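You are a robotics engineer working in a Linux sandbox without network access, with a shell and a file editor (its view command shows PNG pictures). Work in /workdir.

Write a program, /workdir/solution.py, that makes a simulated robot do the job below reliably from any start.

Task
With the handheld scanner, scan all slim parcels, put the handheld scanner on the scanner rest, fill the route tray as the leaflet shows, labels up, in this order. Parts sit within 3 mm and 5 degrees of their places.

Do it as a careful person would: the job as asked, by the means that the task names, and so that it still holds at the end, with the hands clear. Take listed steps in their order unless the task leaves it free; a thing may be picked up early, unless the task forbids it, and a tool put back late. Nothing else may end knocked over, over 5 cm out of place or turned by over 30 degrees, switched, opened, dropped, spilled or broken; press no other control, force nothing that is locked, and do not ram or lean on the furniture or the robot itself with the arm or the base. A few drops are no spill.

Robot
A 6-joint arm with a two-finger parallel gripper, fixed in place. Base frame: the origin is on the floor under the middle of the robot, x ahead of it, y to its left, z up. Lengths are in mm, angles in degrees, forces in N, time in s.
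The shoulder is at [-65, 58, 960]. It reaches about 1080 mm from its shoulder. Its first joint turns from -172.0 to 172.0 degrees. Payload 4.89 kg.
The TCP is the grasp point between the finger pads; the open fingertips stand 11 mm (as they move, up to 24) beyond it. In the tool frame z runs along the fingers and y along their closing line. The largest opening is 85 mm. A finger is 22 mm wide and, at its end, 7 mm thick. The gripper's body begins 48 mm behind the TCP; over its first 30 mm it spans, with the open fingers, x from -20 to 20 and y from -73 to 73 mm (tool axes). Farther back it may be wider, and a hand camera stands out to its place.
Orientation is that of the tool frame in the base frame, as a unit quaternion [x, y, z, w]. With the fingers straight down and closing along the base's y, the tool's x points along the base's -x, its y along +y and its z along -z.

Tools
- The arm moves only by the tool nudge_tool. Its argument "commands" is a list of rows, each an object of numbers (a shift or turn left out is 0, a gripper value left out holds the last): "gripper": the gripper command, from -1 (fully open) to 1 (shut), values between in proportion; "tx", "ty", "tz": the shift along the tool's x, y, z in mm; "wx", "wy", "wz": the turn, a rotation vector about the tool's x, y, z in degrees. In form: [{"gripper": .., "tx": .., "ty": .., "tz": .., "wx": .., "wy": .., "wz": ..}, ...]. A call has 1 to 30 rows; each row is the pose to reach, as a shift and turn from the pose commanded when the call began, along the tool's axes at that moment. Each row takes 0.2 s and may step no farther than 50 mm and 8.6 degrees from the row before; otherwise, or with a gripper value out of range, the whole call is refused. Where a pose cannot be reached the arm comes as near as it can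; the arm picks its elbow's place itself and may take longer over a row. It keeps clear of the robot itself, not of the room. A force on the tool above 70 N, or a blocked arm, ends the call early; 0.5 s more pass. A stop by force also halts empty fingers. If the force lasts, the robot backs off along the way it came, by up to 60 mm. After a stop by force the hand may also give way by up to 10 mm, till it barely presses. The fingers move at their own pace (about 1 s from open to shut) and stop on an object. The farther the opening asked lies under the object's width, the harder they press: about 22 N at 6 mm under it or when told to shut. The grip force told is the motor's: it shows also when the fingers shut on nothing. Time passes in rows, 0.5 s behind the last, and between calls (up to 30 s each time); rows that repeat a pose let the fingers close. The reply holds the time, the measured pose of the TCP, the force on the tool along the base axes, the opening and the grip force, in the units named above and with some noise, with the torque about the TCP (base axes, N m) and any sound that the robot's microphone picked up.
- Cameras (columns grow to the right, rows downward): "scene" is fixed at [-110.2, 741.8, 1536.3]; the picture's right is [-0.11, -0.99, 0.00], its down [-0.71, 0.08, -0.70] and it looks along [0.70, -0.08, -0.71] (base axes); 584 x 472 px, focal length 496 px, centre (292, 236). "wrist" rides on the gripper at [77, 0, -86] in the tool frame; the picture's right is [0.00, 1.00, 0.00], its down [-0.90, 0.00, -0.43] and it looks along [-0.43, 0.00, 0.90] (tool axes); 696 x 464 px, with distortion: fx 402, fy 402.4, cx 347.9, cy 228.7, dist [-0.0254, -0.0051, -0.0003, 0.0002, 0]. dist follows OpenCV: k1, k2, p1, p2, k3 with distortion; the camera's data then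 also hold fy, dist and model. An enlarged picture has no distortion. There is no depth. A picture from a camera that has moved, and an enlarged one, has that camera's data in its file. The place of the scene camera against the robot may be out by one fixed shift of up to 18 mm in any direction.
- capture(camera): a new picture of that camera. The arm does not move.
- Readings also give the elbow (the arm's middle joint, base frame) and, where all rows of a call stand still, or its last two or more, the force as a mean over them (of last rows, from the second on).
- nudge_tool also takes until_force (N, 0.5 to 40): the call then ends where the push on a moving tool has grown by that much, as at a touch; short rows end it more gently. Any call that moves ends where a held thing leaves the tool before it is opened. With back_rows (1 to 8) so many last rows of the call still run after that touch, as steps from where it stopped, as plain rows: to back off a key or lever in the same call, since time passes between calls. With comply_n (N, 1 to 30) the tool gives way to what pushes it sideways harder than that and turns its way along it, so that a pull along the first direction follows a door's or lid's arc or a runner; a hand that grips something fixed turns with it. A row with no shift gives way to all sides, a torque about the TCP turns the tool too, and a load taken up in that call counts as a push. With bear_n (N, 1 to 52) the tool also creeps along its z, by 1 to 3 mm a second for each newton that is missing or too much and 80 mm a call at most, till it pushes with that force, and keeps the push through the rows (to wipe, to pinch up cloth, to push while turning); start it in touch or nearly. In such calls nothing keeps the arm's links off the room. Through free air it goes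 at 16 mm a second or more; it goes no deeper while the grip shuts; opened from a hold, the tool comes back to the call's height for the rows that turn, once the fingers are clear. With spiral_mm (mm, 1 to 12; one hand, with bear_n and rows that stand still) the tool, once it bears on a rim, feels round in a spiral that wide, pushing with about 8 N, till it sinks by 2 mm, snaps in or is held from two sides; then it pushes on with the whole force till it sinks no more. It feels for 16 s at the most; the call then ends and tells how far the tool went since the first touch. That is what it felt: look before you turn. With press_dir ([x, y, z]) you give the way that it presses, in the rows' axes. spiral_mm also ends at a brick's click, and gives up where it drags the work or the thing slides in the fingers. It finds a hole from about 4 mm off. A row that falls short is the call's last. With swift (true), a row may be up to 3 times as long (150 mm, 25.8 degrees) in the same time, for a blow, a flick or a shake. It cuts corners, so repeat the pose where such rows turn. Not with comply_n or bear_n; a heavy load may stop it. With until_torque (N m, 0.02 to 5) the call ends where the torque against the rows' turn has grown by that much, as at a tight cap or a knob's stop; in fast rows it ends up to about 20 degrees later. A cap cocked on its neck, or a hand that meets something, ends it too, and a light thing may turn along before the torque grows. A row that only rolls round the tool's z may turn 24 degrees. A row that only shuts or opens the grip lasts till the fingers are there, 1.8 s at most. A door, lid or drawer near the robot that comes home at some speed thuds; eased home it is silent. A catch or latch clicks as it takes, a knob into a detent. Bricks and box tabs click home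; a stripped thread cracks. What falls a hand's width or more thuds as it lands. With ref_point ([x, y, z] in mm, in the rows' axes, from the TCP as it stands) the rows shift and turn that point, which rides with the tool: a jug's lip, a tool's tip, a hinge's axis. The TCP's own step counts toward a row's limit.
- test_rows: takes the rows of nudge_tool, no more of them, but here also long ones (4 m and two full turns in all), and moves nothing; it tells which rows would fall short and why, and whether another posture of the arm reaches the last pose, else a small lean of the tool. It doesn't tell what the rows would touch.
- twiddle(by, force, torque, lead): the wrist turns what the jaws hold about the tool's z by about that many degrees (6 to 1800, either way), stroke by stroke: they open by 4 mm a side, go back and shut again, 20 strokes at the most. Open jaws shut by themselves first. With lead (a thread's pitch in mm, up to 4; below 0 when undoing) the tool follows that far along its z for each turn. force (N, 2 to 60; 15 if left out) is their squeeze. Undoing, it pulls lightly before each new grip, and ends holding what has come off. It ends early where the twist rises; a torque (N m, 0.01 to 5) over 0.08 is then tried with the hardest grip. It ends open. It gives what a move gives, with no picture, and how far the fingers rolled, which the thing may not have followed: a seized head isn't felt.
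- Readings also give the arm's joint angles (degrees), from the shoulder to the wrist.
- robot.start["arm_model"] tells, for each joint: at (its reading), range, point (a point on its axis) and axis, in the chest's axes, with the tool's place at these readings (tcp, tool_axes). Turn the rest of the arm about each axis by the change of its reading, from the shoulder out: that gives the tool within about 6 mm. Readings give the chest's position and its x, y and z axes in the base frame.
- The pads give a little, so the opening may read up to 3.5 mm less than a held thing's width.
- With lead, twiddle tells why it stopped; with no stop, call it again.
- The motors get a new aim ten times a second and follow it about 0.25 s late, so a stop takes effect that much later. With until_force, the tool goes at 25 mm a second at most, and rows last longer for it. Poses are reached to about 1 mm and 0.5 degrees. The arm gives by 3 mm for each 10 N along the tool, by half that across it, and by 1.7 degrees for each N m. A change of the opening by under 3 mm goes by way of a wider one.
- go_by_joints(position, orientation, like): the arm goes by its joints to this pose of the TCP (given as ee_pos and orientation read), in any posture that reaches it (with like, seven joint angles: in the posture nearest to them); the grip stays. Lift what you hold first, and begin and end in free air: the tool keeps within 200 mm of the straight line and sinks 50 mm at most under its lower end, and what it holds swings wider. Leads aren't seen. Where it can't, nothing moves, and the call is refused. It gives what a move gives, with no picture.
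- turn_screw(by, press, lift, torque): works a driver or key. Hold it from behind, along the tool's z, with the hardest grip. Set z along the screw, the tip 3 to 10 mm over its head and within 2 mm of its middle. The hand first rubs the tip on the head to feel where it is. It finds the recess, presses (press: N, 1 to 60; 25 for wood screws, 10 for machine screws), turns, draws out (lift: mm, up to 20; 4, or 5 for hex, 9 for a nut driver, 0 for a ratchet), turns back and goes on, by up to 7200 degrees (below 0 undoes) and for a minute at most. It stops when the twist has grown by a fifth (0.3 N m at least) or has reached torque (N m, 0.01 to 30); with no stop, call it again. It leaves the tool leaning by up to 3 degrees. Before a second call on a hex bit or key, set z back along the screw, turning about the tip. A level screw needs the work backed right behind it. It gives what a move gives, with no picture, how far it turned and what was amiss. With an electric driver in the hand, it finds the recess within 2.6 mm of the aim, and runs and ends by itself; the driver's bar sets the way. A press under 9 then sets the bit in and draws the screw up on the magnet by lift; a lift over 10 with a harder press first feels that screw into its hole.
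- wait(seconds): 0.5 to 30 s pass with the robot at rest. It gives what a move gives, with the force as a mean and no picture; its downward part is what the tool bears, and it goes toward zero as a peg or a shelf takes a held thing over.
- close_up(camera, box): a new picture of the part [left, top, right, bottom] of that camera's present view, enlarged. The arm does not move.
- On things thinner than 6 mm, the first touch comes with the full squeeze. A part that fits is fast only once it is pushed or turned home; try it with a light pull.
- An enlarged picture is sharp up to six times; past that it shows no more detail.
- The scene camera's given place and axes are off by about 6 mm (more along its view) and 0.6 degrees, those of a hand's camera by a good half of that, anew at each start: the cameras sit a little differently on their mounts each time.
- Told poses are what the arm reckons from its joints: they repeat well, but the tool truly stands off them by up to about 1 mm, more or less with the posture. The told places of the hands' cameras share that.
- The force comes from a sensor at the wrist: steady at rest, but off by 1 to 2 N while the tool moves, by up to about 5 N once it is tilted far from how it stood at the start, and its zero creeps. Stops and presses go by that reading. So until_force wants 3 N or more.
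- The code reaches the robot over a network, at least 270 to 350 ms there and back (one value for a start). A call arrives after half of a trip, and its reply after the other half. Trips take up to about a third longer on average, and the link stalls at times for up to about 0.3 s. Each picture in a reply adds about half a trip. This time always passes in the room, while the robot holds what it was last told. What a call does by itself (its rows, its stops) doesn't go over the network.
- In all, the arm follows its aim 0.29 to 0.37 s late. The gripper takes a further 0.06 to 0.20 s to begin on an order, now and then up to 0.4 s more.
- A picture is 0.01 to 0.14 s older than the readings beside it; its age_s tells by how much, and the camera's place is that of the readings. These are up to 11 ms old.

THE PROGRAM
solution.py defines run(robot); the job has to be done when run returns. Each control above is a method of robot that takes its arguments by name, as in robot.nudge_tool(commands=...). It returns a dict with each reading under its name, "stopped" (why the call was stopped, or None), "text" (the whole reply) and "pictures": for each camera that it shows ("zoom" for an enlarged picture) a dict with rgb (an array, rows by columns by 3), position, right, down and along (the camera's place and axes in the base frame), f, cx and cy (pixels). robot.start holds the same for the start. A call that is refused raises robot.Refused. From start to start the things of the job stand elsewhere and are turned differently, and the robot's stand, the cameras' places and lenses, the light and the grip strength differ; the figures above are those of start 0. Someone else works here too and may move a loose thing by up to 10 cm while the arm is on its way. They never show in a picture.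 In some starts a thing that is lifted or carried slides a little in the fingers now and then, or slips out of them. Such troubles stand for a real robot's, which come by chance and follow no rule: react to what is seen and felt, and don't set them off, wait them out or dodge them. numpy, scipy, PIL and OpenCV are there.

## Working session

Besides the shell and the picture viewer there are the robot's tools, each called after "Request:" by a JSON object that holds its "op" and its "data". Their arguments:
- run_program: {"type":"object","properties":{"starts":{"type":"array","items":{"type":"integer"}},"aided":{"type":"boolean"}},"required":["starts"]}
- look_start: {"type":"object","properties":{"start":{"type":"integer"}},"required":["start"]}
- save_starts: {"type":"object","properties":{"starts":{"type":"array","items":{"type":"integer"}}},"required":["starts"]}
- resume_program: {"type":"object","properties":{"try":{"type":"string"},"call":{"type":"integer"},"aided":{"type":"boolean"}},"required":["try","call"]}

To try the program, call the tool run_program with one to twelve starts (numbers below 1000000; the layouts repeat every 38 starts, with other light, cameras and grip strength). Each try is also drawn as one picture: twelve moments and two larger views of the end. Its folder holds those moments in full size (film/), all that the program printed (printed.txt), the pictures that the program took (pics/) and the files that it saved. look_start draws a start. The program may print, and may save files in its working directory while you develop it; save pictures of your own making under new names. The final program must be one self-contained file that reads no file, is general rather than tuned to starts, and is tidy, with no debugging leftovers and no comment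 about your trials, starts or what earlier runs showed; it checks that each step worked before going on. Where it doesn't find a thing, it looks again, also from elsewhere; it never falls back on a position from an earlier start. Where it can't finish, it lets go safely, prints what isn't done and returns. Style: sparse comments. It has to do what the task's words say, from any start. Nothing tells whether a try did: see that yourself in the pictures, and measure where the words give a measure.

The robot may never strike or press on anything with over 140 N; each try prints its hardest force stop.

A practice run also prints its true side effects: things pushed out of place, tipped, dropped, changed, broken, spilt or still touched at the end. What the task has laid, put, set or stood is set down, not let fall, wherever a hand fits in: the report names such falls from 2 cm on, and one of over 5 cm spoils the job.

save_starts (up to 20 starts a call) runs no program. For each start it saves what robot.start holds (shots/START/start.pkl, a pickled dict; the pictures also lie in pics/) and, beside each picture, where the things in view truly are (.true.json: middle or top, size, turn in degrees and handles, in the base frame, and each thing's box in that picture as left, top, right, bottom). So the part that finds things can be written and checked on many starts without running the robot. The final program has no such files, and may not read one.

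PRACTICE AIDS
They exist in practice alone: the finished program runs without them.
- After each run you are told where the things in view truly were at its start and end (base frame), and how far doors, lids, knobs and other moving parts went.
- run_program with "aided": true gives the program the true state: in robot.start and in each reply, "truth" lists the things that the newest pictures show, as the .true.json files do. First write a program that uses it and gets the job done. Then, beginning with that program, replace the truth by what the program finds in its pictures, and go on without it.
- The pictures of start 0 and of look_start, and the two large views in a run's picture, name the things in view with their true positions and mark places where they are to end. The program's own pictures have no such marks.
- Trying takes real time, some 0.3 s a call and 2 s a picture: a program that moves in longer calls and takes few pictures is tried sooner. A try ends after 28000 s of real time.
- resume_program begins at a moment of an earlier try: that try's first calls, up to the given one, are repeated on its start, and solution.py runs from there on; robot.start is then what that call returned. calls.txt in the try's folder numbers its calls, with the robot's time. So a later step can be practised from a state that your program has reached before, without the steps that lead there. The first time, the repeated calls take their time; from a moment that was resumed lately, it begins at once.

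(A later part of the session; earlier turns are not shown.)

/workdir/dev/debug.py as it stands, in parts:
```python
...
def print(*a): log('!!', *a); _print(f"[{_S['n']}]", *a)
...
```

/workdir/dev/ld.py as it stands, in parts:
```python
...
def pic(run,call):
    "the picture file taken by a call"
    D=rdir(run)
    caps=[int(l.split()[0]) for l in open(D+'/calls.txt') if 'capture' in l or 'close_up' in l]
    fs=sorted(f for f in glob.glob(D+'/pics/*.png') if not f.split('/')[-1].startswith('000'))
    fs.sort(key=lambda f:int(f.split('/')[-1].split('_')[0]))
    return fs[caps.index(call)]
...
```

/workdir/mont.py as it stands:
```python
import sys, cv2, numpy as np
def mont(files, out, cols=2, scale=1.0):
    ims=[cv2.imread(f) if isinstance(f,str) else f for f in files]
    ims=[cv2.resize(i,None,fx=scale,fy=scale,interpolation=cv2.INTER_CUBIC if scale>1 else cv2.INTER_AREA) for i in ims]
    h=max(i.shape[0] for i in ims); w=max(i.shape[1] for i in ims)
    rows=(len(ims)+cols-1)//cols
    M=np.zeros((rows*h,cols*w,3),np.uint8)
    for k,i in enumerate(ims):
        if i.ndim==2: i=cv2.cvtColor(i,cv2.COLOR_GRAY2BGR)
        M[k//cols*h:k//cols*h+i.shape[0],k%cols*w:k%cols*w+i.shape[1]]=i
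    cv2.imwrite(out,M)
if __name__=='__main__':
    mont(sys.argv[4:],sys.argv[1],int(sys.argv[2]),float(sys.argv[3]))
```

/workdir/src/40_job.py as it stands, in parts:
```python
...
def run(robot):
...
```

```bash
cd /workdir && cat src/30_arm.py && sed -n 1,420p src/40_job.py
```

```text
# ---------------------------------------------------------------- the arm

DOWN = pitch(180)
ARM_ROOT = np.array([60.0, 0.0, 960.0])


def posture(tool):
    """The arm's stretch and the angles of its first and last joint for a pose of the tool."""
    wrist = tool[:3, 3] - 242 * tool[:3, 2] - ARM_ROOT
    first = np.arctan2(wrist[1], wrist[0]) - np.arcsin(min(1.0, 134 / np.hypot(*wrist[:2])))
    ahead = np.array([np.cos(first), np.sin(first), 0])
    link = np.cross(tool[:3, 2], (-ahead[1], ahead[0], 0))
    link /= np.linalg.norm(link)
    end = wrist - 100 * link
    last = np.arctan2(tool[:3, 1] @ link, -tool[:3, 0] @ link)
    return np.hypot(end @ ahead, end[2]), np.degrees(first), np.degrees(last)


def reachable(tool):
    stretch, _, last = posture(tool)
    return stretch <= 813 and abs(last) <= 171


def drawn_in(tool):
    """The pose, brought towards the robot until it lies well within reach."""
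    outward = tool[:2, 3] - ARM_ROOT[:2]
    for _ in range(100):
        if posture(tool)[0] <= 800:
            break
        tool = frame(*(-5 * outward / np.linalg.norm(outward))) @ tool
    return tool


def swing(start, goal):
    """Waypoints between two poses that turn the last joint within its range."""
    yaws = []
    for pose in (start, goal):
        _, first, last = posture(pose)
        yaws.append(yaw_of(pose) + 360 * round((first - last - yaw_of(pose)) / 360))
    leans = [frame(yaw=-yaw) @ frame(*-pose[:3, 3]) @ pose for yaw, pose in zip(yaws, (start, goal))]
    count = 2 + int(abs(yaws[1] - yaws[0]) / 30)
    return [drawn_in(frame(*(start[:3, 3] + (goal[:3, 3] - start[:3, 3]) * share), yaws[0] + (yaws[1] - yaws[0]) * share)
                     @ blend(*leans, share)) for share in np.linspace(0, 1, count + 1)]


def hand_points(opening):
    """Points on the outside of fingers, gripper body and camera, in the tool frame."""
    half, tip = opening / 2, fingertip(opening)
    profile = np.array([(11, half + 7, tip), (11, half + 8, tip - 12), (8, half + 14, tip - 20), (8, half + 23, tip - 37),
                        (14, half + 33, tip - 49), (20, max(64, half + 33), -66)])
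    flank = np.concatenate([np.linspace(a, b, 4) for a, b in zip(profile, profile[1:])])
    return np.concatenate([flank * (x, y, 1) for x in (-1, 0, 1) for y in (-1, 1)]
                          + [corners((-60, -40), (-30, -15, 0, 15, 30), (-60,)),
                             corners((62, 95), (-25, 0, 25), (-75,)), corners((-20, 20), (-15, 0, 15), (-48,))])


class Arm:
    def __init__(self, robot):
        self.robot = robot
        self.mount = np.eye(4)
        self.take(robot.start)
        self.aim = self.pose
        self.tool_from_camera = between(View(robot.start["pictures"]["wrist"]).told, self.pose)

    def take(self, reply):
        self.pose = np.eye(4)
        self.pose[:3, :3] = Rotation.from_quat(reply["orientation"]).as_matrix()
        self.pose[:3, 3] = reply["ee_pos"]
        self.opening, self.stopped = reply["width"], reply["stopped"]

    def follow(self, goals, step, **options):
        """Goes through the poses; tells whether it came to the last without a stop."""
        poses, start = [], self.aim
        for goal in goals:
            turn = np.linalg.norm(untwist(between(start, goal))[3:])
            count = int(np.ceil(max(np.linalg.norm(goal[:3, 3] - start[:3, 3]) / step, turn / 7, 1e-3)))
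            poses += [blend(start, goal, (k + 1) / count) for k in range(count)]
            start = goal
        for first in range(0, len(poses), 20):
            part = poses[first:first + 20]
            rows = [dict(zip(("tx", "ty", "tz", "wx", "wy", "wz"), untwist(between(self.aim, pose)).tolist()))
                    for pose in part + [part[-1]]]
            self.take(self.robot.nudge_tool(commands=rows, **options))
            if self.stopped or not near(self.pose, part[-1], 15, 3):
                self.aim = self.pose
                return False
            self.aim = blend(part[-1], self.pose, 0.35)  # works off the servos' offset without chasing their scatter
        return True

    def move(self, *goals, step=30.0):
        if not self.follow(goals, step):
            raise Trouble(f"the arm stopped short ({self.stopped or 'out of reach'})")

    def settle(self, goal):
        for _ in range(3):
            if not near(self.pose, goal, 0.5, 0.25):
                self.move(goal, step=10)

    def feel(self, goal, step, force=4.0):
        """Goes towards a pose until it touches; tells how far it stayed from it."""
        self.follow([goal], step, until_force=force)
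        return np.linalg.norm(self.pose[:3, 3] - goal[:3, 3])

    def grip(self, opening):
        command = float(np.clip(1 - 2 * opening / FULL_OPENING, -1, 1))
        self.take(self.robot.nudge_tool(commands=[{"gripper": command}]))
        if self.stopped:
            self.aim = self.pose

    def view(self):
        view = View(self.robot.capture(camera="wrist")["pictures"]["wrist"], self.mount)
        self.pose = view.told @ self.tool_from_camera
        view.hide_hand(self.pose, self.opening)
        return view


# ---------------------------------------------------------------- the job

Task = namedtuple("Task", "thing grips place")
CRUISE = DESK + 92
ATTEMPTS = 8


class Place(namedtuple("Place", "holder local")):
    """A pose that goes along with a holder or, without one, is fixed."""

    @property
    def pose(self):
        return self.holder.pose @ self.local if self.holder else self.local


def make_grip(thing, depth, offset=0.0, tilt=0.0, side=0.0, askew=0.0):
    """The tool in a thing's frame: fingertips `depth` below the top and `offset` from the middle,
    the hand tilted along the length or askew across it."""
    tip = frame(offset, 0, 11 * np.sin(np.radians(tilt)) - depth)
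    return tip @ roll(askew) @ frame(yaw=side) @ DOWN @ pitch(tilt) @ frame(z=-fingertip(thing.size[1]))


def grips_for(thing, depths, offsets, tilts, askews=(0,)):
    """All these grips from both sides, the plainest first."""
    options = sorted(product(depths, offsets, tilts, (0, 180), askews), key=lambda o: (
        (depths[0] - o[0]) / 3 + abs(o[1]) / 10 + abs(o[2] - tilts[0]) / 12 + abs(o[4]) / 2.5))
    return [make_grip(thing, *option) for option in options]


class Job:
    def __init__(self, robot):
        self.robot, self.arm = robot, Arm(robot)
        self.tray, self.stand = Tray("route tray"), Stand("stand")
        self.scanner = Scanner("scanner", SCANNER)
        self.dividers = [Divider(f"divider {n + 1}", DIVIDER) for n in range(len(SLOTS))]
        self.card = Card("route card", CARD)
        self.parcels = [Parcel(code) for code in PARCELS]
        self.stand.parts = {divider: frame(*spot, DIVIDER[2] + 0.7) for divider, spot in zip(self.dividers, DIVIDER_RACK)}
        self.stand.parts[self.card] = frame(*CARD_RACK, CARD[2] + 0.7)
        self.load = self.held = self.origin = self.way = None
        self.scanned = set()

    # -------- getting about

    def travel(self, goal, opening=None):
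        """Goes high enough and by way of the tray's middle line, away from what stands at the back.
        The fingers take their opening up there, clear of everything."""
        arm, above, ends = self.arm, [], []
        if near(arm.pose, goal, 30, 10) and (opening is None or abs(opening - arm.opening) < 3):
            return arm.move(goal)
        hanging = hand_points(min(arm.opening, opening or FULL_OPENING))
        if self.load:
            hanging = np.vstack([hanging, apply(self.held, self.load.hull())])
        for pose in (arm.pose, goal):
            behind = max(0.0, between(self.tray.pose, pose)[1, 3])
            rise = max(0.0, CRUISE - apply(pose, hanging)[:, 2].min())
            above.append(raised(pose, rise))
            ends.append(frame(*(-behind * self.tray.pose[:2, 1])) @ above[-1])
        path = [drawn_in(above[0]), *swing(*ends), drawn_in(above[1])]
        arm.move(*path, *[goal] * int(rise < 4))
        if opening is not None:
            arm.grip(opening)
        if rise >= 4 and arm.feel(goal, 5.0, 8.0) > 3:
            self.check_stop()
            arm.move(path[-1], step=10)
            raise Trouble("the way down is blocked")

    def tool_for(self, pose):
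        return pose @ np.linalg.inv(self.held)

    def view_over(self, spot, height=340.0):
        """A wide view of the desk round a point given in the tray's frame."""
        goal = self.tray.pose @ frame(spot[0], spot[1] - height / 4, height, 90) @ DOWN
        self.travel(drawn_in(goal))
        view = self.arm.view()
        if self.load:
            view.hide(apply(self.arm.pose @ self.held, self.load.hull()))
        return view

    # -------- finding

    def holder_of(self, thing):
        return next((holder for holder in (self.tray, self.stand) if thing in holder.parts), None)

    def file(self, thing):
        """Notes in which holder a thing lies, if in any."""
        for holder in (self.tray, self.stand):
            holder.parts.pop(thing, None)
            if holder.pose is not None and np.all(np.abs(between(holder.pose, thing.pose)[:2, 3]) < (140, 128)):
                holder.parts[thing] = between(holder.pose, thing.pose)

    def spot_in(self, view, thing, spot):
        """Looks for a thing in a picture, round a point given in the tray's frame."""
        if isinstance(thing, Sheet):
            for other in (self.card, *self.dividers):
                if other is not thing:
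                    view.hide(apply(other.pose, other.hull()))
        found = thing.find(view, [self.tray.pose @ frame(*spot, level - TRAY_FLOOR) for level in thing.levels()])
        if found and not isinstance(thing, Holder):
            self.file(thing)
        return found

    def locate(self, thing, hint=None):
        """Looks for a thing where it was last seen or is to be expected, then all over the desk."""
        holder = self.holder_of(thing)
        if holder:
            self.locate(holder)
            del holder.parts[thing]
        x, y = between(self.tray.pose, thing.pose)[:2, 3] if hint is None else hint
        spots = sorted(product(range(-450, 451, 150), (-80, 35)), key=lambda spot: np.hypot(spot[0] - x, spot[1] - y))
        for spot in [(x, min(y, 35))] + spots:
            view = self.view_over(spot)
            if self.spot_in(view, thing, spot):
                if isinstance(thing, Parcel):
                    self.update_parcels(view, spot, thing)
                return view
        raise Trouble(f"the {thing.name} was not found")

    def update_parcels(self, view, spot, found):
        for parcel in self.parcels:
            if parcel is not found and not self.holder_of(parcel) and (parcel.pose is None or not parcel.track(view)):
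                self.spot_in(view, parcel, spot)

    def find_tray(self):
        for _ in range(3):
            scene = View(self.robot.capture(camera="scene")["pictures"]["scene"])
            for _, pose in self.tray.candidates(scene, frame(550, 350, TRAY_FLOOR), 600, range(0, 180, 6))[:3]:
                outward = pose[:2, 3] - ARM_ROOT[:2]
                if not 350 < np.linalg.norm(outward) < 1000:
                    continue
                self.tray.pose = pose if outward @ pose[:2, 1] > 0 else pose @ frame(yaw=180)
                view = self.view_over((0, 0), 390)
                if self.tray.find(view, [self.tray.pose], FREE):
                    self.tray.pose = self.tray.facing(view, self.tray.pose)
                    return
        raise Trouble("the route tray was not found")

    def calibrate_camera(self):
        """Finds the tray and, from four views of it, how the camera really sits on the hand."""
        for _ in range(3):
            self.find_tray()
            views, poses = [], []
            for turn, x, height in ((-140, -40, 190), (-50, 40, 110), (50, -40, 190), (140, 40, 110)):
                above = self.tray.pose @ frame(x, -20, height) @ DOWN
                self.travel(drawn_in(frame(*above[:3, 3], posture(above)[1] + turn) @ DOWN))
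                views.append(self.arm.view())
                start = next((pose for _, pose in self.tray.candidates(views[-1], self.tray.pose, 30)), self.tray.pose)
                poses.append(fit(views[-1], start, self.tray.edges, FREE, (10.0, 5.0, 3.0)).pose)
            mount, pose = calibrate(views, poses, self.tray.pose, self.tray.labels())
            checks = [fit(view, pose, self.tray.edges) for view in views]
            if all(check.share > 0.6 and near(check.pose, pose, 1.5, 0.5) for check in checks):
                self.arm.mount, self.tray.pose = mount, pose
                return
        raise Trouble("the hand camera could not be calibrated")

    def survey(self):
        self.calibrate_camera()
        for parcel in self.parcels:
            if parcel.pose is None:
                self.locate(parcel, (-330, 0))
        view = self.locate(self.stand, (350, -30))
        rest = (between(self.tray.pose, self.stand.pose) @ frame(*REST))[:2, 3]
        if not self.spot_in(view, self.scanner, rest):
            self.locate(self.scanner, rest)

    # -------- taking and setting down

    def solids(self, without):
        things = [self.scanner, self.card, *self.dividers, *self.parcels]
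        return ([(thing.pose, thing.size) for thing in things if thing is not without]
                + [(holder.pose @ place, size) for holder in (self.tray, self.stand) for place, size in holder.fixtures])

    def choose(self, thing, grips, place):
        """The first grip and way in that the arm reaches with the hand clear of the other things."""
        hand, solids = hand_points(thing.opening), self.solids(thing)
        for margin, way, grip in product((2.5, 0.0), thing.ways_in(place.local), grips):
            tools = (thing.pose @ grip, place.holder.pose @ way @ grip)
            if all(reachable(raised(tool, up)) for tool in tools for up in (thing.lift, 0)):
                points = np.vstack([apply(tool, hand) for tool in tools])
                if all(box_distance(points, *solid).min() > margin for solid in solids):
                    return grip, way
        raise Trouble("no grip is within reach")

    def look_at(self, thing):
        """Measures a thing near the hand, and the holder that it lies in."""
        view, holder = self.arm.view(), self.holder_of(thing)
        if holder:
            holder.track(view)
        if not thing.track(view):
            return False
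        self.file(thing)
        return True

    def approach(self, thing, grips, place):
        """Brings the open hand over a thing, ready for a grip that suits the place."""
        for _ in range(3):
            planned = thing.pose
            grip, self.way = self.choose(thing, grips, place)
            self.travel(raised(planned @ grip, thing.lift), thing.opening)
            if not self.look_at(thing):
                self.locate(thing)
            elif near(planned, thing.pose, 10, 5):
                return grip
        raise Trouble("it is not where it was seen")

    def take(self, thing, grip):
        arm, seen = self.arm, thing.pose
        goal = seen @ grip
        hover = raised(goal, thing.lift)
        arm.settle(hover)
        if arm.feel(goal, 5.0, 5.0) > 2.5 or not thing.track(arm.view(), free=FLAT) or not near(seen, thing.pose, 2.5, 3):
            arm.move(hover)
            raise Trouble("the fingers did not get round it")
        along, _, up = between(arm.pose @ np.linalg.inv(grip), seen)[:3, 3]
        arm.grip(0)
        source = self.holder_of(thing)
        self.origin = Place(source, source.parts.pop(thing)) if source else Place(None, seen)
        self.load, self.held = thing, np.linalg.inv(grip) @ frame(along, 0, up)
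        arm.move(raised(arm.aim, 6), hover, step=12)
        self.check_hold()

    def holds(self):
        return self.arm.opening > max(1.2, self.load.size[1] - 6)

    def check_hold(self):
        """Measures how the load sits in the fingers; returns the view of what lies round it."""
        arm, thing = self.arm, self.load
        view = arm.view()
        if not self.holds() or not thing.track_in_hand(view, arm.pose @ self.held):
            raise Trouble("it has slipped")
        self.held = between(arm.pose, thing.pose)
        view.hide(apply(thing.pose, thing.hull()))
        return view

    def carry_over(self, place):
        """Brings the load over a place, checking on both."""
        def hover():
            return raised(self.tool_for(place.pose), self.load.lift)

        for _ in range(4):
            self.travel(hover())
            if not place.holder.track(self.check_hold()):
                self.locate(place.holder)
            elif near(self.arm.pose, hover(), 15, 5):
                return
        raise Trouble(f"the {place.holder.name} is not where it was seen")

    def lower(self, target):
        """Brings the load down to just over a pose without a touch; returns the pose that let it in."""
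        arm, thing = self.arm, self.load
        hover = raised(self.tool_for(target), thing.lift)
        arm.settle(hover)
        for shift in thing.tries:
            aim = target @ frame(*shift)
            if all(arm.feel(self.tool_for(aim @ frame(z=height)), step) <= 2.5 for height, step in thing.descent):
                return aim
            self.check_stop()
            arm.move(raised(arm.pose, 12), step=6)
        arm.move(hover, step=10)
        raise Trouble("it met something on the way down")

    def set_down(self, target):
        """Lowers the load until it rests, and lets go."""
        arm, thing = self.arm, self.load
        hover, below = raised(self.tool_for(target), thing.lift), self.tool_for(target @ frame(z=-6))
        if arm.feel(below, 2.0, 6.0) > 7.5:
            self.check_stop()
            arm.feel(below, 2.0, 10.0)
        arm.grip(thing.opening)
        self.load, thing.pose = None, target
        arm.move(raised(arm.aim, 20), hover, step=15)

    def check_stop(self):
        if "left the tool" in (self.arm.stopped or ""):
            raise Trouble("it has slipped out")

    def deliver(self, place):
        thing, way = self.load, Place(place.holder, self.way)
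        self.carry_over(way)
        self.set_down(self.lower(way.pose))
        thing.pose = place.holder.pose @ frame(*place.local[:3, 3], yaw_of(self.way))
        self.file(thing)
        if not self.look_at(thing):
            raise Trouble("it is not seen in its place")

    def put_back(self):
        """Sets the load down where it was taken from, however it hangs in the fingers."""
        thing, origin = self.load, self.origin
        hover = raised(self.tool_for(origin.pose), thing.lift)
        self.travel(hover)
        self.arm.settle(hover)
        self.set_down(origin.pose)
        self.file(thing)

    def recover(self, thing):
        """After a hitch: goes on with a load that is seen in the fingers, or else looks for the thing anew."""
        arm = self.arm
        if self.load:
            arm.grip(0)
            if not self.holds():
                thing.pose, self.load = arm.pose @ self.held, None
                arm.grip(FULL_OPENING)
            elif isinstance(thing, Sheet) or not thing.track_in_hand(arm.view(), arm.pose @ self.held):
                self.put_back()
            else:
                self.held = between(arm.pose, thing.pose)
                return
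        self.locate(thing)

    def persist(self, thing, attempt, failure):
        """Repeats an attempt until it tells of success."""
        hitch = False
        for _ in range(ATTEMPTS):
            try:
                if hitch:
                    self.recover(thing)
                hitch = False
                if attempt():
                    return
            except Trouble as trouble:
                print(f"{thing.name}: {trouble}")
                hitch = True
        raise Trouble(failure)

    def put(self, thing, grips, place):
        def attempt():
            if not self.load:
                grip = self.approach(thing, grips, place)
                if thing.sits_at(place.pose):
                    return True
                self.take(thing, grip)
            self.deliver(place)
            return thing.sits_at(place.pose)

        self.persist(thing, attempt, f"the {thing.name} could not be put in its place")

    def arrange(self, tasks):
        for task in tasks:
            self.put(*task)
        self.inspect(tasks)

    def inspect(self, tasks):
        """Looks from above whether the things of one holder are still in their places, and mends what is not."""
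        view = self.locate(tasks[0].place.holder)
        amiss = [task for task in tasks if not (task.thing.track(view, free=FLAT)
                                                and task.thing.sits_at(task.place.pose, 2.0))]
        for task in amiss:
            self.put(*task)

    def stand_clear(self):
        """Sets down whatever is held and raises the hand."""
        arm = self.arm
        if self.load and self.holds():
            with suppress(Trouble):
                self.put_back()
        if self.load and self.holds():
            arm.feel(raised(arm.pose, DESK - arm.pose[2, 3]), 5.0, 6.0)
            arm.grip(self.load.opening)
        arm.follow([drawn_in(raised(arm.pose, max(0.0, CRUISE + 150 - arm.pose[2, 3])))], 20.0)

    # -------- the steps

    def scanner_task(self, holder, local):
        return Task(self.scanner, grips_for(self.scanner, (17,), (-14,), (0, 15, 30)), Place(holder, frame(*local)))

    def aim_at(self, parcel):
        """Brings the beam down on a label, flat at first so that it reads no other; returns the code read."""
        label, along_row = parcel.pose[:3, 3], yaw_of(self.tray.pose) + 180
        for (slope, distance), turn in product(((52, 120), (47, 160), (43, 200), (41, 250)), (0, -30, -55, -75)):
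            poses = [frame(*label, along_row + turn) @ pitch(angle) @ frame(-distance - SCANNER[0] / 2, 0, 9)
                     for angle in np.linspace(20, slope, 4)]
            if all(reachable(self.tool_for(pose)) for pose in poses):
                self.travel(self.tool_for(poses[0]))
                self.arm.move(*map(self.tool_for, poses[1:]), step=20)
                view = self.arm.view()
                self.scanner.track(view, [self.arm.pose @ self.held], GRIPPED)
                return self.scanner.shown_code(view)
        raise Trouble("its label is out of reach")

    def scan(self, parcel):
        """The side keys give one read for each grip. The scanner is regripped in the empty tray,
        whose wall keeps the beam off the labels of other parcels."""
        scanner, _, parking = task = self.scanner_task(self.tray, PARKING)
        if self.load or not near(parking.pose, scanner.pose, 8, 5):
            self.put(*task)
        if parcel.code not in self.scanned:
            self.take(scanner, self.approach(scanner, [make_grip(scanner, 17, 18.5, 35, 180)], parking))
            self.scanned.add(self.aim_at(parcel))
            self.deliver(parking)
        if parcel.code not in self.scanned:
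            self.locate(parcel)
        return parcel.code in self.scanned

    def scan_parcels(self):
        for parcel in self.parcels:
            self.persist(self.scanner, partial(self.scan, parcel), f"the {parcel.name} could not be scanned")

    def return_scanner(self):
        self.put(*self.scanner_task(self.stand, REST))

    def insert_dividers(self):
        self.arrange([Task(divider, grips_for(divider, (15, 9), (0, 18, 37), (20, 35)),
                           Place(self.tray, frame(*slot, DIVIDER[2]))) for divider, slot in zip(self.dividers, SLOTS)])

    def insert_card(self):
        pocket = Place(self.tray, frame(*POCKET, TRAY_DEPTH - POCKET_DEPTH + CARD[2]))
        self.put(self.card, grips_for(self.card, (22,), (0,), (20, 35)), pocket)

    def place_parcels(self):
        tasks = []
        for parcel in self.parcels:
            depth = min(24, parcel.size[2] - TRAY_DEPTH - 4)
            grips = grips_for(parcel, (depth, depth - 4), (0, -12, 12, -24, 24), (0, 12, 24, 35), (0, -4, 4, -8, 8, -12, 12))
            tasks.append(Task(parcel, grips, Place(self.tray, frame(*parcel.kind.cell, parcel.size[2]))))
        self.arrange(tasks)

    def check_scanner(self):
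        self.inspect([self.scanner_task(self.stand, REST)])
```

```bash
cd /workdir && sed -n 420,440p src/40_job.py; cat build.sh lg dev/debug.py dev/ld.py dev/fake.py dev/noscan.py; ./lg 027_start13 335 400
```

```text
def run(robot):
    job = Job(robot)
    steps = [("find the things", job.survey), ("scan the parcels", job.scan_parcels),
             ("put the scanner on its rest", job.return_scanner), ("insert the dividers", job.insert_dividers),
             ("insert the route card", job.insert_card), ("put the parcels in the tray", job.place_parcels),
             ("check that the scanner is still on its rest", job.check_scanner)]
    for number, (_, step) in enumerate(steps):
        try:
            step()
        except (Trouble, robot.Refused) as trouble:
            print(f"Stopped: {trouble}. Not done: " + "; ".join(name for name, _ in steps[number:]) + ".")
            break
    job.stand_clear()
#!/bin/sh
cd /workdir; cat src/*.py > solution.py
[ "$1" = dev ] && cat dev/debug.py >> solution.py
[ -n "$2" ] && cat "$2" >> solution.py
python3 -m py_compile solution.py && rm -rf __pycache__; wc -l solution.py
#!/bin/sh
# lg run from to
grep -v "FAIL.*share=0.0" runs/$1/log.txt | awk -v a=$2 -v b=$3 '{ if (match($0,/\[[0-9]+/)) { s=substr($0,RSTART+1,RLENGTH-1)+0; if ($0 !~ /^!!/) n=s } if (n>=a && n<=b) print }' | sed 's/  */ /g; s/stopped in //; s/the force on the tool changed by.*F=/touch F=/' | cut -c1-190


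# ================= development only =================
import time as _time
np.set_printoptions(precision=2, suppress=True, linewidth=200)
_S = dict(clock=0, truth={}, n=-2, shots=0)
_print = print
_log = open('log.txt', 'w')
def log(*a): _print(*a, file=_log, flush=True)
def print(*a): log('!!', *a); _print(f"[{_S['n']}]", *a)
_View = View.__init__
def _vinit(self, picture, mount=np.eye(4)):
    _S['n'] += 1; _View(self, picture, mount)
View.__init__ = _vinit
_take = Arm.take
def take(self, reply):
    _S['clock'] = reply['clock']; _S['n'] += 1; _S['reply'] = reply
    if reply['stopped']: log(f"      [{_S['n']} t={reply['clock']:.0f}] STOP {reply['stopped'][:52]} F={np.array(reply['wrist_force'])} at {np.array(reply['ee_pos'])} w={reply['width']}")
    for l in reply['text'].split('\n'):
        if 'heard' in l and 'click' not in l or 'short' in l: log(f"      [{_S['n']} t={reply['clock']:.0f}] {l}")
    return _take(self, reply)
Arm.take = take
def _xyz(T): return np.r_[T[:3, 3], yaw_of(T)]
_fit = fit
def fit(view, pose, model, free=FLAT, reaches=(6.0, 3.0, 1.5)):
    r = _fit(view, pose, model, free, reaches); _S.setdefault('fits', []).append((pose, r)); return r
_track = Thing.track
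def track(self, view, starts=None, free=None, reaches=(6.0, 3.0, 1.5)):
    _S['fits'] = []
    ok = _track(self, view, starts, free, reaches)
    if not _S['fits']: return ok
    p0, r = min(_S['fits'], key=lambda f: np.linalg.norm(f[1].pose[:3, 3] - self.pose[:3, 3]) if ok else -f[1].count)
    if len(_S['fits']) > 1 and self.pose is not None and near(_S['fits'][0][0], r.pose, 25, 20): p0 = _S['fits'][0][0]
    log(f"    [{_S['n']}] track {self.name} {'ok' if ok else 'FAIL'} d={untwist(between(p0, r.pose))} share={r.share:.2f} n={r.count} at {_xyz(r.pose)}")
    return ok
Thing.track = track
_feel = Arm.feel
def feel(self, goal, step, force=4.0):
    d = _feel(self, goal, step, force)
    log(f"    [{_S['n']}] feel step {step} left {between(frame(*goal[:3,3]), self.pose)[:3,3]} F={np.array(_S['reply']['wrist_force'])} w={self.opening}")
    return d
Arm.feel = feel
_grip = Arm.grip
def grip(self, opening):
    _grip(self, opening)
    if opening == 0: log(f"    [{_S['n']}] shut w={self.opening} f={_S['reply']['finger_force']}")
Arm.grip = grip
def _wrap(cls, name, show):
    f = getattr(cls, name)
    def g(self, *a, **k):
        r = f(self, *a, **k); log(f"  [{_S['n']} t={_S['clock']:.0f}] {name}: {show(self, a, r)}"); return r
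    setattr(cls, name, g)
_wrap(Job, 'calibrate_camera', lambda s, a, r: f"{untwist(s.arm.mount)} tray {_xyz(s.tray.pose)}")
_wrap(Job, 'choose', lambda s, a, r: f"{a[0].name} grip {r[0][:3,3]} z {r[0][:3,2]} x {r[0][0,0]:.1f} place {untwist(r[1])}")
_wrap(Job, 'aim_at', lambda s, a, r: f"{a[0].code} -> {r}")
_sits = Thing.sits_at
def sits_at(self, place, leeway=1.0):
    r = _sits(self, place, leeway)
    if near(place, self.pose, 30, 999): log(f"  [{_S['n']} t={_S['clock']:.0f}] sits: {self.name} {r} {untwist(between(place, self.pose))}")
    return r
Thing.sits_at = sits_at
import json, glob, pickle, sys, time
sys.path.insert(0,'/workdir')
from mont import mont
for _f in sorted(glob.glob('/workdir/src/*.py')): exec(open(_f).read())
np.set_printoptions(precision=2,suppress=True,linewidth=200)
def load(path):
    d=json.load(open(path[:-4]+'.json')); d={k:(np.array(v) if isinstance(v,list) else v) for k,v in d.items()}
    d['rgb']=cv2.imread(path)[:,:,::-1].copy(); return d
def xyz(T): return np.r_[T[:3,3],yaw_of(T)]
def tool_of(v):
    C=np.eye(4); C[:3,:3]=np.array([[0,1,0],[-.9024,0,-.4309],[-.4309,0,.9024]]).T; C[:3,3]=76.7,0,-86.4
    return v.told@np.linalg.inv(C)
def bgr(im,gain=1): return np.clip(im*gain,0,255).astype(np.uint8)[:,:,::-1].copy()
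def overlay(v,items,s=1):
    im=bgr(v.rgb); im[v.clear==0]//=2
    im=cv2.resize(im,None,fx=s,fy=s,interpolation=cv2.INTER_CUBIC)
    for T,model in items:
        for u in (v.project(apply(T,model(between(T,v.pose)[:3,3]).points))+.5)*s-.5:
            cv2.circle(im,(int(round(u[0])),int(round(u[1]))),1 if s>1 else 0,(0,0,255),-1)
    return im
def truths(s): return json.load(open(f'/workdir/shots/{s}/pics/000_scene.true.json'))['things']
def pic(run,call):
    "the picture file taken by a call"
    D=rdir(run)
    caps=[int(l.split()[0]) for l in open(D+'/calls.txt') if 'capture' in l or 'close_up' in l]
    fs=sorted(f for f in glob.glob(D+'/pics/*.png') if not f.split('/')[-1].startswith('000'))
    fs.sort(key=lambda f:int(f.split('/')[-1].split('_')[0]))
    return fs[caps.index(call)]
def mount_of(run):
    import re
    l=[l for l in open(rdir(run)+'/log.txt') if 'calibrate_camera' in l][0]
    return twist([float(x) for x in re.findall(r': \[(.*?)\]',l)[0].split()])
def view_of(run,call,w=None):
    v=View(load(pic(run,call)),mount_of(run))
    if w is not None: v.hide_hand(tool_of(v),w)
    return v
def marks(v,pose,model,reach=1.5,s=1,gain=1):
    e=model(between(pose,v.pose)[:3,3]); seen,found,px,ac=find_edges(v,pose,e,reach)
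    u=v.project(apply(pose,e.points)); r=np.abs(((u-px)*ac).sum(1))
    im=bgr(v.rgb,gain); im[v.clear==0]=im[v.clear==0]*0.6; im=cv2.resize(im,None,fx=s,fy=s,interpolation=cv2.INTER_CUBIC)
    for a,se,fo,rr in zip(u,seen,found,r):
        if se: cv2.circle(im,tuple(np.round((a+.5)*s-.5).astype(int)),1,(0,255,0) if fo and rr<.8 else (0,255,255) if fo else (0,0,255),-1)
    return im
def rdir(run): return f'/workdir/runs/{run}' if isinstance(run,str) else glob.glob(f'/workdir/runs/{run:03d}_*')[0]
# emulates troubles: things set down mid-way, and beliefs shifted as if someone had moved the thing
Job.scan_parcels = lambda self: None
Job.return_scanner = lambda self: None
_rng = np.random.default_rng(int(time_seed := __import__('time').time()))
def _shove(thing):
    a = _rng.uniform(0, 6.28); d = _rng.uniform(50, 100)
    if np.sin(a) > 0.3: a = -a
    P = _J.tray.pose
    thing.shift_to(frame(*(P[:3, :3] @ (d * np.cos(a), d * np.sin(a), 0))) @ thing.pose @ frame(yaw=_rng.uniform(-15, 15)))
    log('  FAKE shove', thing.name, d)
_done = set()
_carry = Job.carry_over
def carry_over(self, place):
    global _J; _J = self; th = self.load
    spots = {'divider 1': (175, -150, -6, 15), 'divider 3': (70, -70, 0, 0), 'route card': (72, 0, 0, 5), 'parcel K-37': (0, -175, -6, 20), 'parcel K-22': (70, 30, 30, 60)}
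    if th.name in spots and th.name not in _done:
        _done.add(th.name); x, y, z, a = spots[th.name]
        T = self.tray.pose @ frame(x, y, z + th.size[2], a + yaw_of(self.way)); self.travel(raised(self.tool_for(T), th.lift + 30)); self.set_down(T)
        self.load = th; self.arm.grip(0); self.travel(frame(-40, 50, 60) @ self.arm.pose)
        raise Trouble('FAKE drop')
    if th.name in ('divider 2', 'parcel K-14', 'parcel M-18') and th.name not in _done:
        _done.add(th.name); _shove(self.tray)
    return _carry(self, place)
Job.carry_over = carry_over
_appr = Job.approach
def approach(self, thing, grips, place):
    global _J; _J = self
    if ('a', thing.name) not in _done:
        _done.add(('a', thing.name))
        if thing.name == 'divider 4': _shove(self.stand)
        if thing.name == 'parcel M-41': _shove(thing)
    return _appr(self, thing, grips, place)
Job.approach = approach
Job.scan_parcels = lambda self: None
Job.return_scanner = lambda self: None
ATTEMPTS = 3
 [337] track parcel K-37 ok d=[-1.23 -1.59 -1.88 0. 0. 0.05] share=1.00 n=128 at [414.12 658.9 817.04 129.29]
 [341] feel step 5.0 left [-0.12 0.4 -0.39] F=[ 0.9 -0.2 0.3] w=67.7
 [342] track parcel K-37 ok d=[-0.15 -0.51 0. 0. 0. 0.03] share=1.00 n=77 at [414.61 659.1 817.04 129.31]
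 [343] shut w=53.3 f=40.2
 [345] track parcel K-37 ok d=[ 0.81 0.22 -5.47 0.02 5.75 0.46] share=0.64 n=61 at [413.25 658.85 883.59 129.47]
 [348] feel step 5.0 left [0.14 0.18 0.07] F=[ 0.7 -0.8 -1.6] w=53.3
 [349] track parcel K-37 ok d=[ 1.58 0.83 -11.34 0.11 13.41 0.96] share=0.45 n=63 at [486.33 476.75 879.01 -47.78]
 [349] track route tray ok d=[ 0.29 0.16 0. 0. -0. -0.18] share=0.57 n=159 at [589.58 473.57 756. -48.83]
 [351] feel step 5.0 left [ 0.2 -0.19 0.1 ] F=[ 0.8 -0.1 -1.2] w=53.3
 [352] track parcel K-37 ok d=[ 1.37 -1. -3.02 -0. 3.04 -1.25] share=0.40 n=59 at [485.37 475.27 887.6 -50.08]
 [352] track route tray ok d=[ 0.55 0.21 0. 0. -0. 0.07] share=0.90 n=185 at [590.1 473.29 756. -48.76]
 [356] feel step 5.0 left [ 0.79 -0.11 -0.31] F=[ 0.7 -0.1 -1.1] w=53.3
 [357 t=697] STOP row 5: touch F=[ 0.8 -0.3 -0.8] at [481.6 481.5 834.7] w=53.3
 [357] feel step 2.0 left [ 0.29 -0.41 6.99] F=[ 0.8 -0.3 -0.8] w=53.3
 [360] track route tray ok d=[-0.24 0.15 0. 0. -0. 0.03] share=0.48 n=409 at [590.05 473.57 756. -48.73]
 [360] track parcel K-37 ok d=[ 0.45 1.91 1.47 0. -0. 1.96] share=0.51 n=67 at [487.17 478.48 819.47 -46.77]
 [360 t=701] sits: parcel K-37 False [ 0.45 1.91 1.47 0. -0. 1.96]
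 [360 t=701] choose: parcel K-37 grip [-0. 0. -3.45] z [ 0. 0. -1.] x -1.0 place [-72. -76. 62. 0. 0. 0.]
 [363] track route tray ok d=[-0.32 -0.47 0. 0. -0. -0.01] share=0.74 n=426 at [589.49 473.5 756. -48.74]
 [363] track parcel K-37 FAIL d=[-1.13 -0.9 0.36 0. -0. -1.19] share=0.38 n=68 at [485.18 478.63 819.83 -47.97]
 [365] track route tray ok d=[-0.57 0.02 0. 0. -0. -0.03] share=0.81 n=686 at [589.14 473.94 756. -48.77]
 [367] track parcel K-37 ok d=[-2.33 -5.77 15.35 0. 0. -2.14] share=0.43 n=101 at [483.33 479.09 831.35 -42.9 ]
 [367] track parcel K-22 ok d=[-0.74 1.06 -0.22 0. -0. -0.23] share=1.00 n=136 at [377.83 831.19 805.75 -50.92]
 [367] track parcel K-14 ok d=[ 2.03 -0.66 1.46 0. -0. -0.05] share=1.00 n=128 at [349.32 600.64 815.61 -45.79]
 [367] track parcel M-41 ok d=[-3.58 1.27 1.3 0. 0. -0.12] share=1.00 n=99 at [314.04 768.14 819.53 134.13]
 [367] track parcel M-18 FAIL d=[-4.07 10.3 -1.37 0. -0. 1.18] share=0.47 n=69 at [ 452.14 602.9 808.63 -135.58]
 [367] track parcel M-05 ok d=[ 3.5 -0.53 2.21 0. -0. -0.41] share=1.00 n=67 at [250.44 712.88 813.37 -52.15]
 [367 t=715] choose: parcel K-37 grip [-0. 0. -3.45] z [ 0. 0. -1.] x -1.0 place [-72. -76. 62. 0. 0. 0.]
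 [370] track route tray ok d=[ 0.69 0.31 0. 0. -0. 0.04] share=0.74 n=408 at [589.82 473.63 756. -48.73]
 [370] track parcel K-37 ok d=[-2.78 -0.03 1.92 0. 0. -4.61] share=0.41 n=67 at [481.96 480.58 833.28 -47.48]
 [370 t=724] sits: parcel K-37 False [-4.38 -0.48 15.28 0. -0. 1.25]
 [374] feel step 5.0 left [ 0.74 -0.38 -0.53] F=[0.7 0. 0.8] w=67.1
 [375] track parcel K-37 FAIL d=[-2.34 -0.3 0. 0. -0. 0.03] share=0.39 n=38 at [480.16 482.11 833.28 -47.45]
!! parcel K-37: the fingers did not get round it
 [378] track route tray ok d=[-0.57 -0.4 0. 0. -0. -0.04] share=0.83 n=661 at [589.15 473.79 756. -48.76]
 [380] track parcel K-37 ok d=[-1.23 -7.05 13.55 0. 0. -1.98] share=0.43 n=101 at [484.01 479.72 829.55 -42.74]
 [380] track parcel K-22 ok d=[ 0.33 -0.18 0.42 0. -0. 0.1 ] share=1.00 n=133 at [377.89 830.82 806.17 -50.82]
 [380] track parcel K-14 ok d=[-0.14 0.16 -0.15 0. -0. 0.03] share=1.00 n=128 at [349.33 600.85 815.46 -45.76]
 [380] track parcel M-41 ok d=[-0.36 0.26 0.5 0. 0. -0.04] share=1.00 n=107 at [314.1 767.7 820.03 134.09]
 [380] track parcel M-05 ok d=[-0.14 0.18 -0.09 0. -0. 0.08] share=1.00 n=71 at [250.49 713.1 813.28 -52.06]
 [380 t=743] choose: parcel K-37 grip [-0. 0. -3.45] z [ 0. 0. -1.] x -1.0 place [-72. -76. 62. 0. 0. 0.]
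 [383] track route tray ok d=[ 0.47 0.19 0. 0. -0. 0.01] share=0.71 n=390 at [589.6 473.57 756. -48.75]
 [383] track parcel K-37 ok d=[-2.06 -0.88 1.89 0. 0. -4.75] share=0.50 n=70 at [482.35 480.23 831.44 -47.48]
 [383 t=751] sits: parcel K-37 False [-3.72 -0.24 13.44 0. -0. 1.27]
 [387] feel step 5.0 left [ 0.55 -0.43 0.51] F=[ 0.5 -0.5 0.8] w=67.1
 [388] track parcel K-37 ok d=[-1.69 0.09 0. 0. -0. 0.52] share=0.49 n=41 at [481.28 481.54 831.44 -46.95]
 [389] shut w=53.6 f=39.3
 [391] track parcel K-37 ok d=[ 5.91 1.03 -18.64 -0.01 6.18 -0.23] share=0.43 n=59 at [486.34 476.85 884.15 -47.61]
 [393] track parcel K-37 ok d=[-1. -0.48 -6.96 -0.08 12.72 -0.75] share=0.41 n=64 at [484.47 477.98 883.44 -49.52]
 [393] track route tray ok d=[-0.02 -0.1 0. 0. -0. -0.04] share=0.79 n=223 at [589.51 473.51 756. -48.79]
 [395] feel step 5.0 left [-0.24 0.25 -0.55] F=[ 0.6 0.3 -0.7] w=53.6
 [396] track parcel K-37 FAIL d=[ 1.7 -0.37 -7.53 -0.06 9.67 -0.59] share=0.36 n=66 at [485.71 475.9 882.35 -49.62]
!! parcel K-37: it has slipped
 [397] shut w=53.6 f=39.4
 [398] track parcel K-37 FAIL d=[ 1.63 -0.39 -7.47 -0.06 9.68 -0.61] share=0.38 n=69 at [485.65 475.94 882.41 -49.64]
```

```bash
cd /workdir; ls runs/027_start13 runs/027_start13/pics | head -150
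```

```text
runs/027_start13:
calls.txt
film
film.png
log.txt
pics
printed.txt
solution.py

runs/027_start13/pics:
000_scene.json
000_scene.png
000_wrist.json
000_wrist.png
001_scene.json
001_scene.png
005_wrist.json
005_wrist.png
009_wrist.json
009_wrist.png
012_wrist.json
012_wrist.png
016_wrist.json
016_wrist.png
019_wrist.json
019_wrist.png
023_wrist.json
023_wrist.png
027_wrist.json
027_wrist.png
031_wrist.json
031_wrist.png
037_wrist.json
037_wrist.png
041_wrist.json
041_wrist.png
045_wrist.json
045_wrist.png
055_wrist.json
055_wrist.png
062_wrist.json
062_wrist.png
068_wrist.json
068_wrist.png
071_wrist.json
071_wrist.png
076_wrist.json
076_wrist.png
080_wrist.json
080_wrist.png
090_wrist.json
090_wrist.png
092_wrist.json
092_wrist.png
098_wrist.json
098_wrist.png
101_wrist.json
101_wrist.png
107_wrist.json
107_wrist.png
112_wrist.json
112_wrist.png
121_wrist.json
121_wrist.png
123_wrist.json
123_wrist.png
129_wrist.json
129_wrist.png
132_wrist.json
132_wrist.png
137_wrist.json
137_wrist.png
141_wrist.json
141_wrist.png
150_wrist.json
150_wrist.png
152_wrist.json
152_wrist.png
157_wrist.json
157_wrist.png
161_wrist.json
161_wrist.png
165_wrist.json
165_wrist.png
169_wrist.json
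169_wrist.png
175_wrist.json
175_wrist.png
178_wrist.json
178_wrist.png
183_wrist.json
183_wrist.png
186_wrist.json
186_wrist.png
191_wrist.json
191_wrist.png
195_wrist.json
195_wrist.png
204_wrist.json
204_wrist.png
206_wrist.json
206_wrist.png
212_wrist.json
212_wrist.png
215_wrist.json
215_wrist.png
219_wrist.json
219_wrist.png
223_wrist.json
223_wrist.png
231_wrist.json
231_wrist.png
237_wrist.json
237_wrist.png
240_wrist.json
240_wrist.png
243_wrist.json
243_wrist.png
246_wrist.json
246_wrist.png
254_wrist.json
254_wrist.png
259_wrist.json
259_wrist.png
262_wrist.json
262_wrist.png
265_wrist.json
265_wrist.png
268_wrist.json
268_wrist.png
278_wrist.json
278_wrist.png
282_wrist.json
282_wrist.png
288_wrist.json
288_wrist.png
291_wrist.json
291_wrist.png
294_wrist.json
294_wrist.png
302_wrist.json
302_wrist.png
306_wrist.json
306_wrist.png
310_wrist.json
310_wrist.png
313_wrist.json
313_wrist.png
316_wrist.json
316_wrist.png
```

```bash
cd /workdir && cat > tmp/a1.py <<'E'
exec(open('dev/ld.py').read())
fs=[pic('027_start13',c) for c in (342,345,349,352,360,365)]
print(fs)
import subprocess; subprocess.run(['python3','mont.py','tmp/m1.png','3','0.75']+fs)
E
python3 tmp/a1.py; ./lg 027_start13 400 900 | grep -v "track parcel.*ok.*share=1" | grep -E "sits|!!|STOP|choose" | cut -c1-150
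```

```text
['/workdir/runs/027_start13/pics/388_wrist.png', '/workdir/runs/027_start13/pics/391_wrist.png', '/workdir/runs/027_start13/pics/395_wrist.png', '/workdir/runs/027_start13/pics/398_wrist.png', '/workdir/runs/027_start13/pics/407_wrist.png', '/workdir/runs/027_start13/pics/412_wrist.png']
 [407 t=799] choose: parcel K-37 grip [-0. 0. -3.45] z [ 0. 0. -1.] x -1.0 place [-72. -76. 62. 0. 0. 0.]
 [410 t=807] sits: parcel K-37 False [-1.77 1.64 13.69 0. -0. 4.47]
!! parcel K-37: it has slipped
 [440 t=865] choose: parcel K-37 grip [-0. 0. -3.45] z [ 0. 0. -1.] x -1.0 place [-72. -76. 62. 0. 0. 0.]
 [443 t=873] sits: parcel K-37 False [-0.97 0.43 13.47 0. -0. 5.54]
 [458 t=900] STOP row 6: touch F=[ 1.2 -0.3 -0.9] at [477.3 485.4 836.3] w=53.6
!! parcel K-37: it is not seen in its place
 [465 t=913] choose: parcel K-37 grip [-0. 0. -3.45] z [ 0. 0. -1.] x -1.0 place [-72. -76. 62. 0. 0. 0.]
 [468 t=921] sits: parcel K-37 False [-1.79 -1.03 15.5 0. -0. 3.48]
 [483 t=948] STOP row 6: touch F=[ 0.6 -0.7 -1.2] at [478.2 483.8 835. ] w=53.6
 [486 t=952] sits: parcel K-37 False [-1.48 -0.4 6.17 0. -0. 2.05]
 [486 t=952] choose: parcel K-37 grip [-0. 0. -3.45] z [ 0. 0. -1.] x -1.0 place [-72. -76. 62. 0. 0. 0.]
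 [488 t=954] sits: parcel K-37 True [-0.36 -0.09 2.16 0. -0. 2.06]
 [488 t=954] choose: parcel K-22 grip [-12. 0. 6.75] z [ 0. 0. -1.] x -1.0 place [-72. 0. 52. 0. 0. 0.]
 [505 t=990] STOP row 5: touch F=[ 0.7 -0.2 1.7] at [530.4 540.4 824.6] w=52.0
 [506 t=992] STOP row 4: touch F=[1.1 0. 2.2] at [530.4 540.7 824.6] w=52.0
 [509 t=996] sits: parcel K-22 False [ 4.84 -1.36 0.5 0. -0. -1.61]
 [509 t=996] choose: parcel K-22 grip [-4.31 1.42 4.53] z [ 0.21 -0.07 -0.98] x 1.0 place [-72. 0. 52. 0. 0. 0.]
 [513 t=1006] sits: parcel K-22 False [ 5. -1.24 1.09 0. -0. -1.42]
 [528 t=1033] STOP row 6: touch F=[ 0.4 -0.9 1.1] at [539.9 532.7 813.7] w=52.7
 [531 t=1037] sits: parcel K-22 True [ 0.17 0.25 1.28 0. -0. 0.28]
 [531 t=1037] choose: parcel K-14 grip [-0. 0. -3.65] z [ 0. 0. -1.] x -1.0 place [-72. 76. 58. 0. 0. 0.]
 [561 t=1103] STOP row 6: touch F=[-0.2 -1.1 -0.1] at [607.9 568.8 834.9] w=54.0
!! parcel K-14: it is not seen in its place
 [569 t=1118] choose: parcel K-14 grip [-0. 0. -3.65] z [ 0. 0. -1.] x -1.0 place [-72. 76. 58. 0. 0. 0.]
 [572 t=1126] choose: parcel K-14 grip [-0. 0. -3.65] z [ 0. 0. -1.] x -1.0 place [-72. 76. 58. 0. 0. 0.]
 [574 t=1128] sits: parcel K-14 False [ 4.23 -0.17 17.68 0. 0. 178.18]
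!! parcel K-14: the fingers did not get round it
 [591 t=1164] choose: parcel K-14 grip [-0. 0. -3.65] z [ 0. 0. -1.] x -1.0 place [-72. 76. 58. 0. 0. 0.]
 [604 t=1195] choose: parcel K-14 grip [-0. 0. -3.65] z [ 0. 0. -1.] x -1.0 place [-72. 76. 58. 0. 0. 0.]
 [617 t=1227] choose: parcel K-14 grip [-0. 0. -3.65] z [ 0. 0. -1.] x -1.0 place [-72. 76. 58. 0. 0. 0.]
!! parcel K-14: it is not where it was seen
 [640 t=1282] choose: parcel K-14 grip [-0. 0. -3.65] z [ 0. 0. -1.] x -1.0 place [-72. 76. 58. 0. 0. 0.]
 [643 t=1291] choose: parcel K-14 grip [-0. 0. -3.65] z [ 0. 0. -1.] x -1.0 place [-72. 76. 58. 0. 0. 0.]
 [646 t=1296] sits: parcel K-14 False [ 2.64 0.49 12.08 0. 0. 178.34]
!! parcel K-14: the fingers did not get round it
 [676 t=1370] choose: parcel K-14 grip [-0. 0. -3.65] z [ 0. 0. -1.] x -1.0 place [-72. 76. 58. 0. 0. 0.]
 [680 t=1382] sits: parcel K-14 False [ 0.63 2.27 4.56 0. 0. 177.18]
 [695 t=1416] STOP row 6: touch F=[ 1.3 -0.4 0.3] at [598.4 583.2 825.1] w=54.7
!! parcel K-14: it is not seen in its place
 [705 t=1435] choose: parcel K-14 grip [-0. 0. -3.65] z [ 0. 0. -1.] x -1.0 place [-72. 76. 58. 0. 0. 0.]
 [714 t=1457] choose: parcel K-14 grip [-0. 0. -3.65] z [ 0. 0. -1.] x -1.0 place [-72. 76. 58. 0. 0. 0.]
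 [717 t=1464] choose: parcel K-14 grip [-0. 0. -3.65] z [ 0. 0. -1.] x -1.0 place [-72. 76. 58. 0. 0. 0.]
 [719 t=1466] sits: parcel K-14 False [-0.07 1.89 15.59 0. -0. 0.34]
 [736 t=1496] STOP row 6: touch F=[ 1.4 -0.2 0.5] at [591.6 588.4 833.7] w=54.4
 [739 t=1500] sits: parcel K-14 False [-0.82 1.81 8.26 0. -0. 3.44]
 [739 t=1500] choose: parcel K-14 grip [-0. 0. -3.65] z [ 0. 0. -1.] x -1.0 place [-72. 76. 58. 0. 0. 0.]
 [742 t=1505] sits: parcel K-14 False [-1.25 1.74 10.18 0. -0. 3.84]
 [758 t=1535] STOP row 7: touch F=[ 1.2 -0.3 -0.7] at [593.9 585.8 828.4] w=54.4
 [761 t=1539] sits: parcel K-14 False [-1.05 0.89 9.66 0. -0. 0.02]
 [761 t=1539] choose: parcel K-14 grip [-0. 0. -3.65] z [ 0. 0. -1.] x -1.0 place [-72. 76. 58. 0. 0. 0.]
 [764 t=1544] sits: parcel K-14 False [-2.82 1.18 11.49 0. -0. 0.16]
 [777 t=1568] STOP row 6: touch F=[ 1.3 -0.8 0.1] at [593.9 585.2 827.1] w=54.4
 [780 t=1572] sits: parcel K-14 False [-1.19 1.19 5.29 0. -0. -1.19]
!! Stopped: the parcel K-14 could not be put in its place. Not done: put the parcels in the tray; check that the scanner is still on its rest.
```

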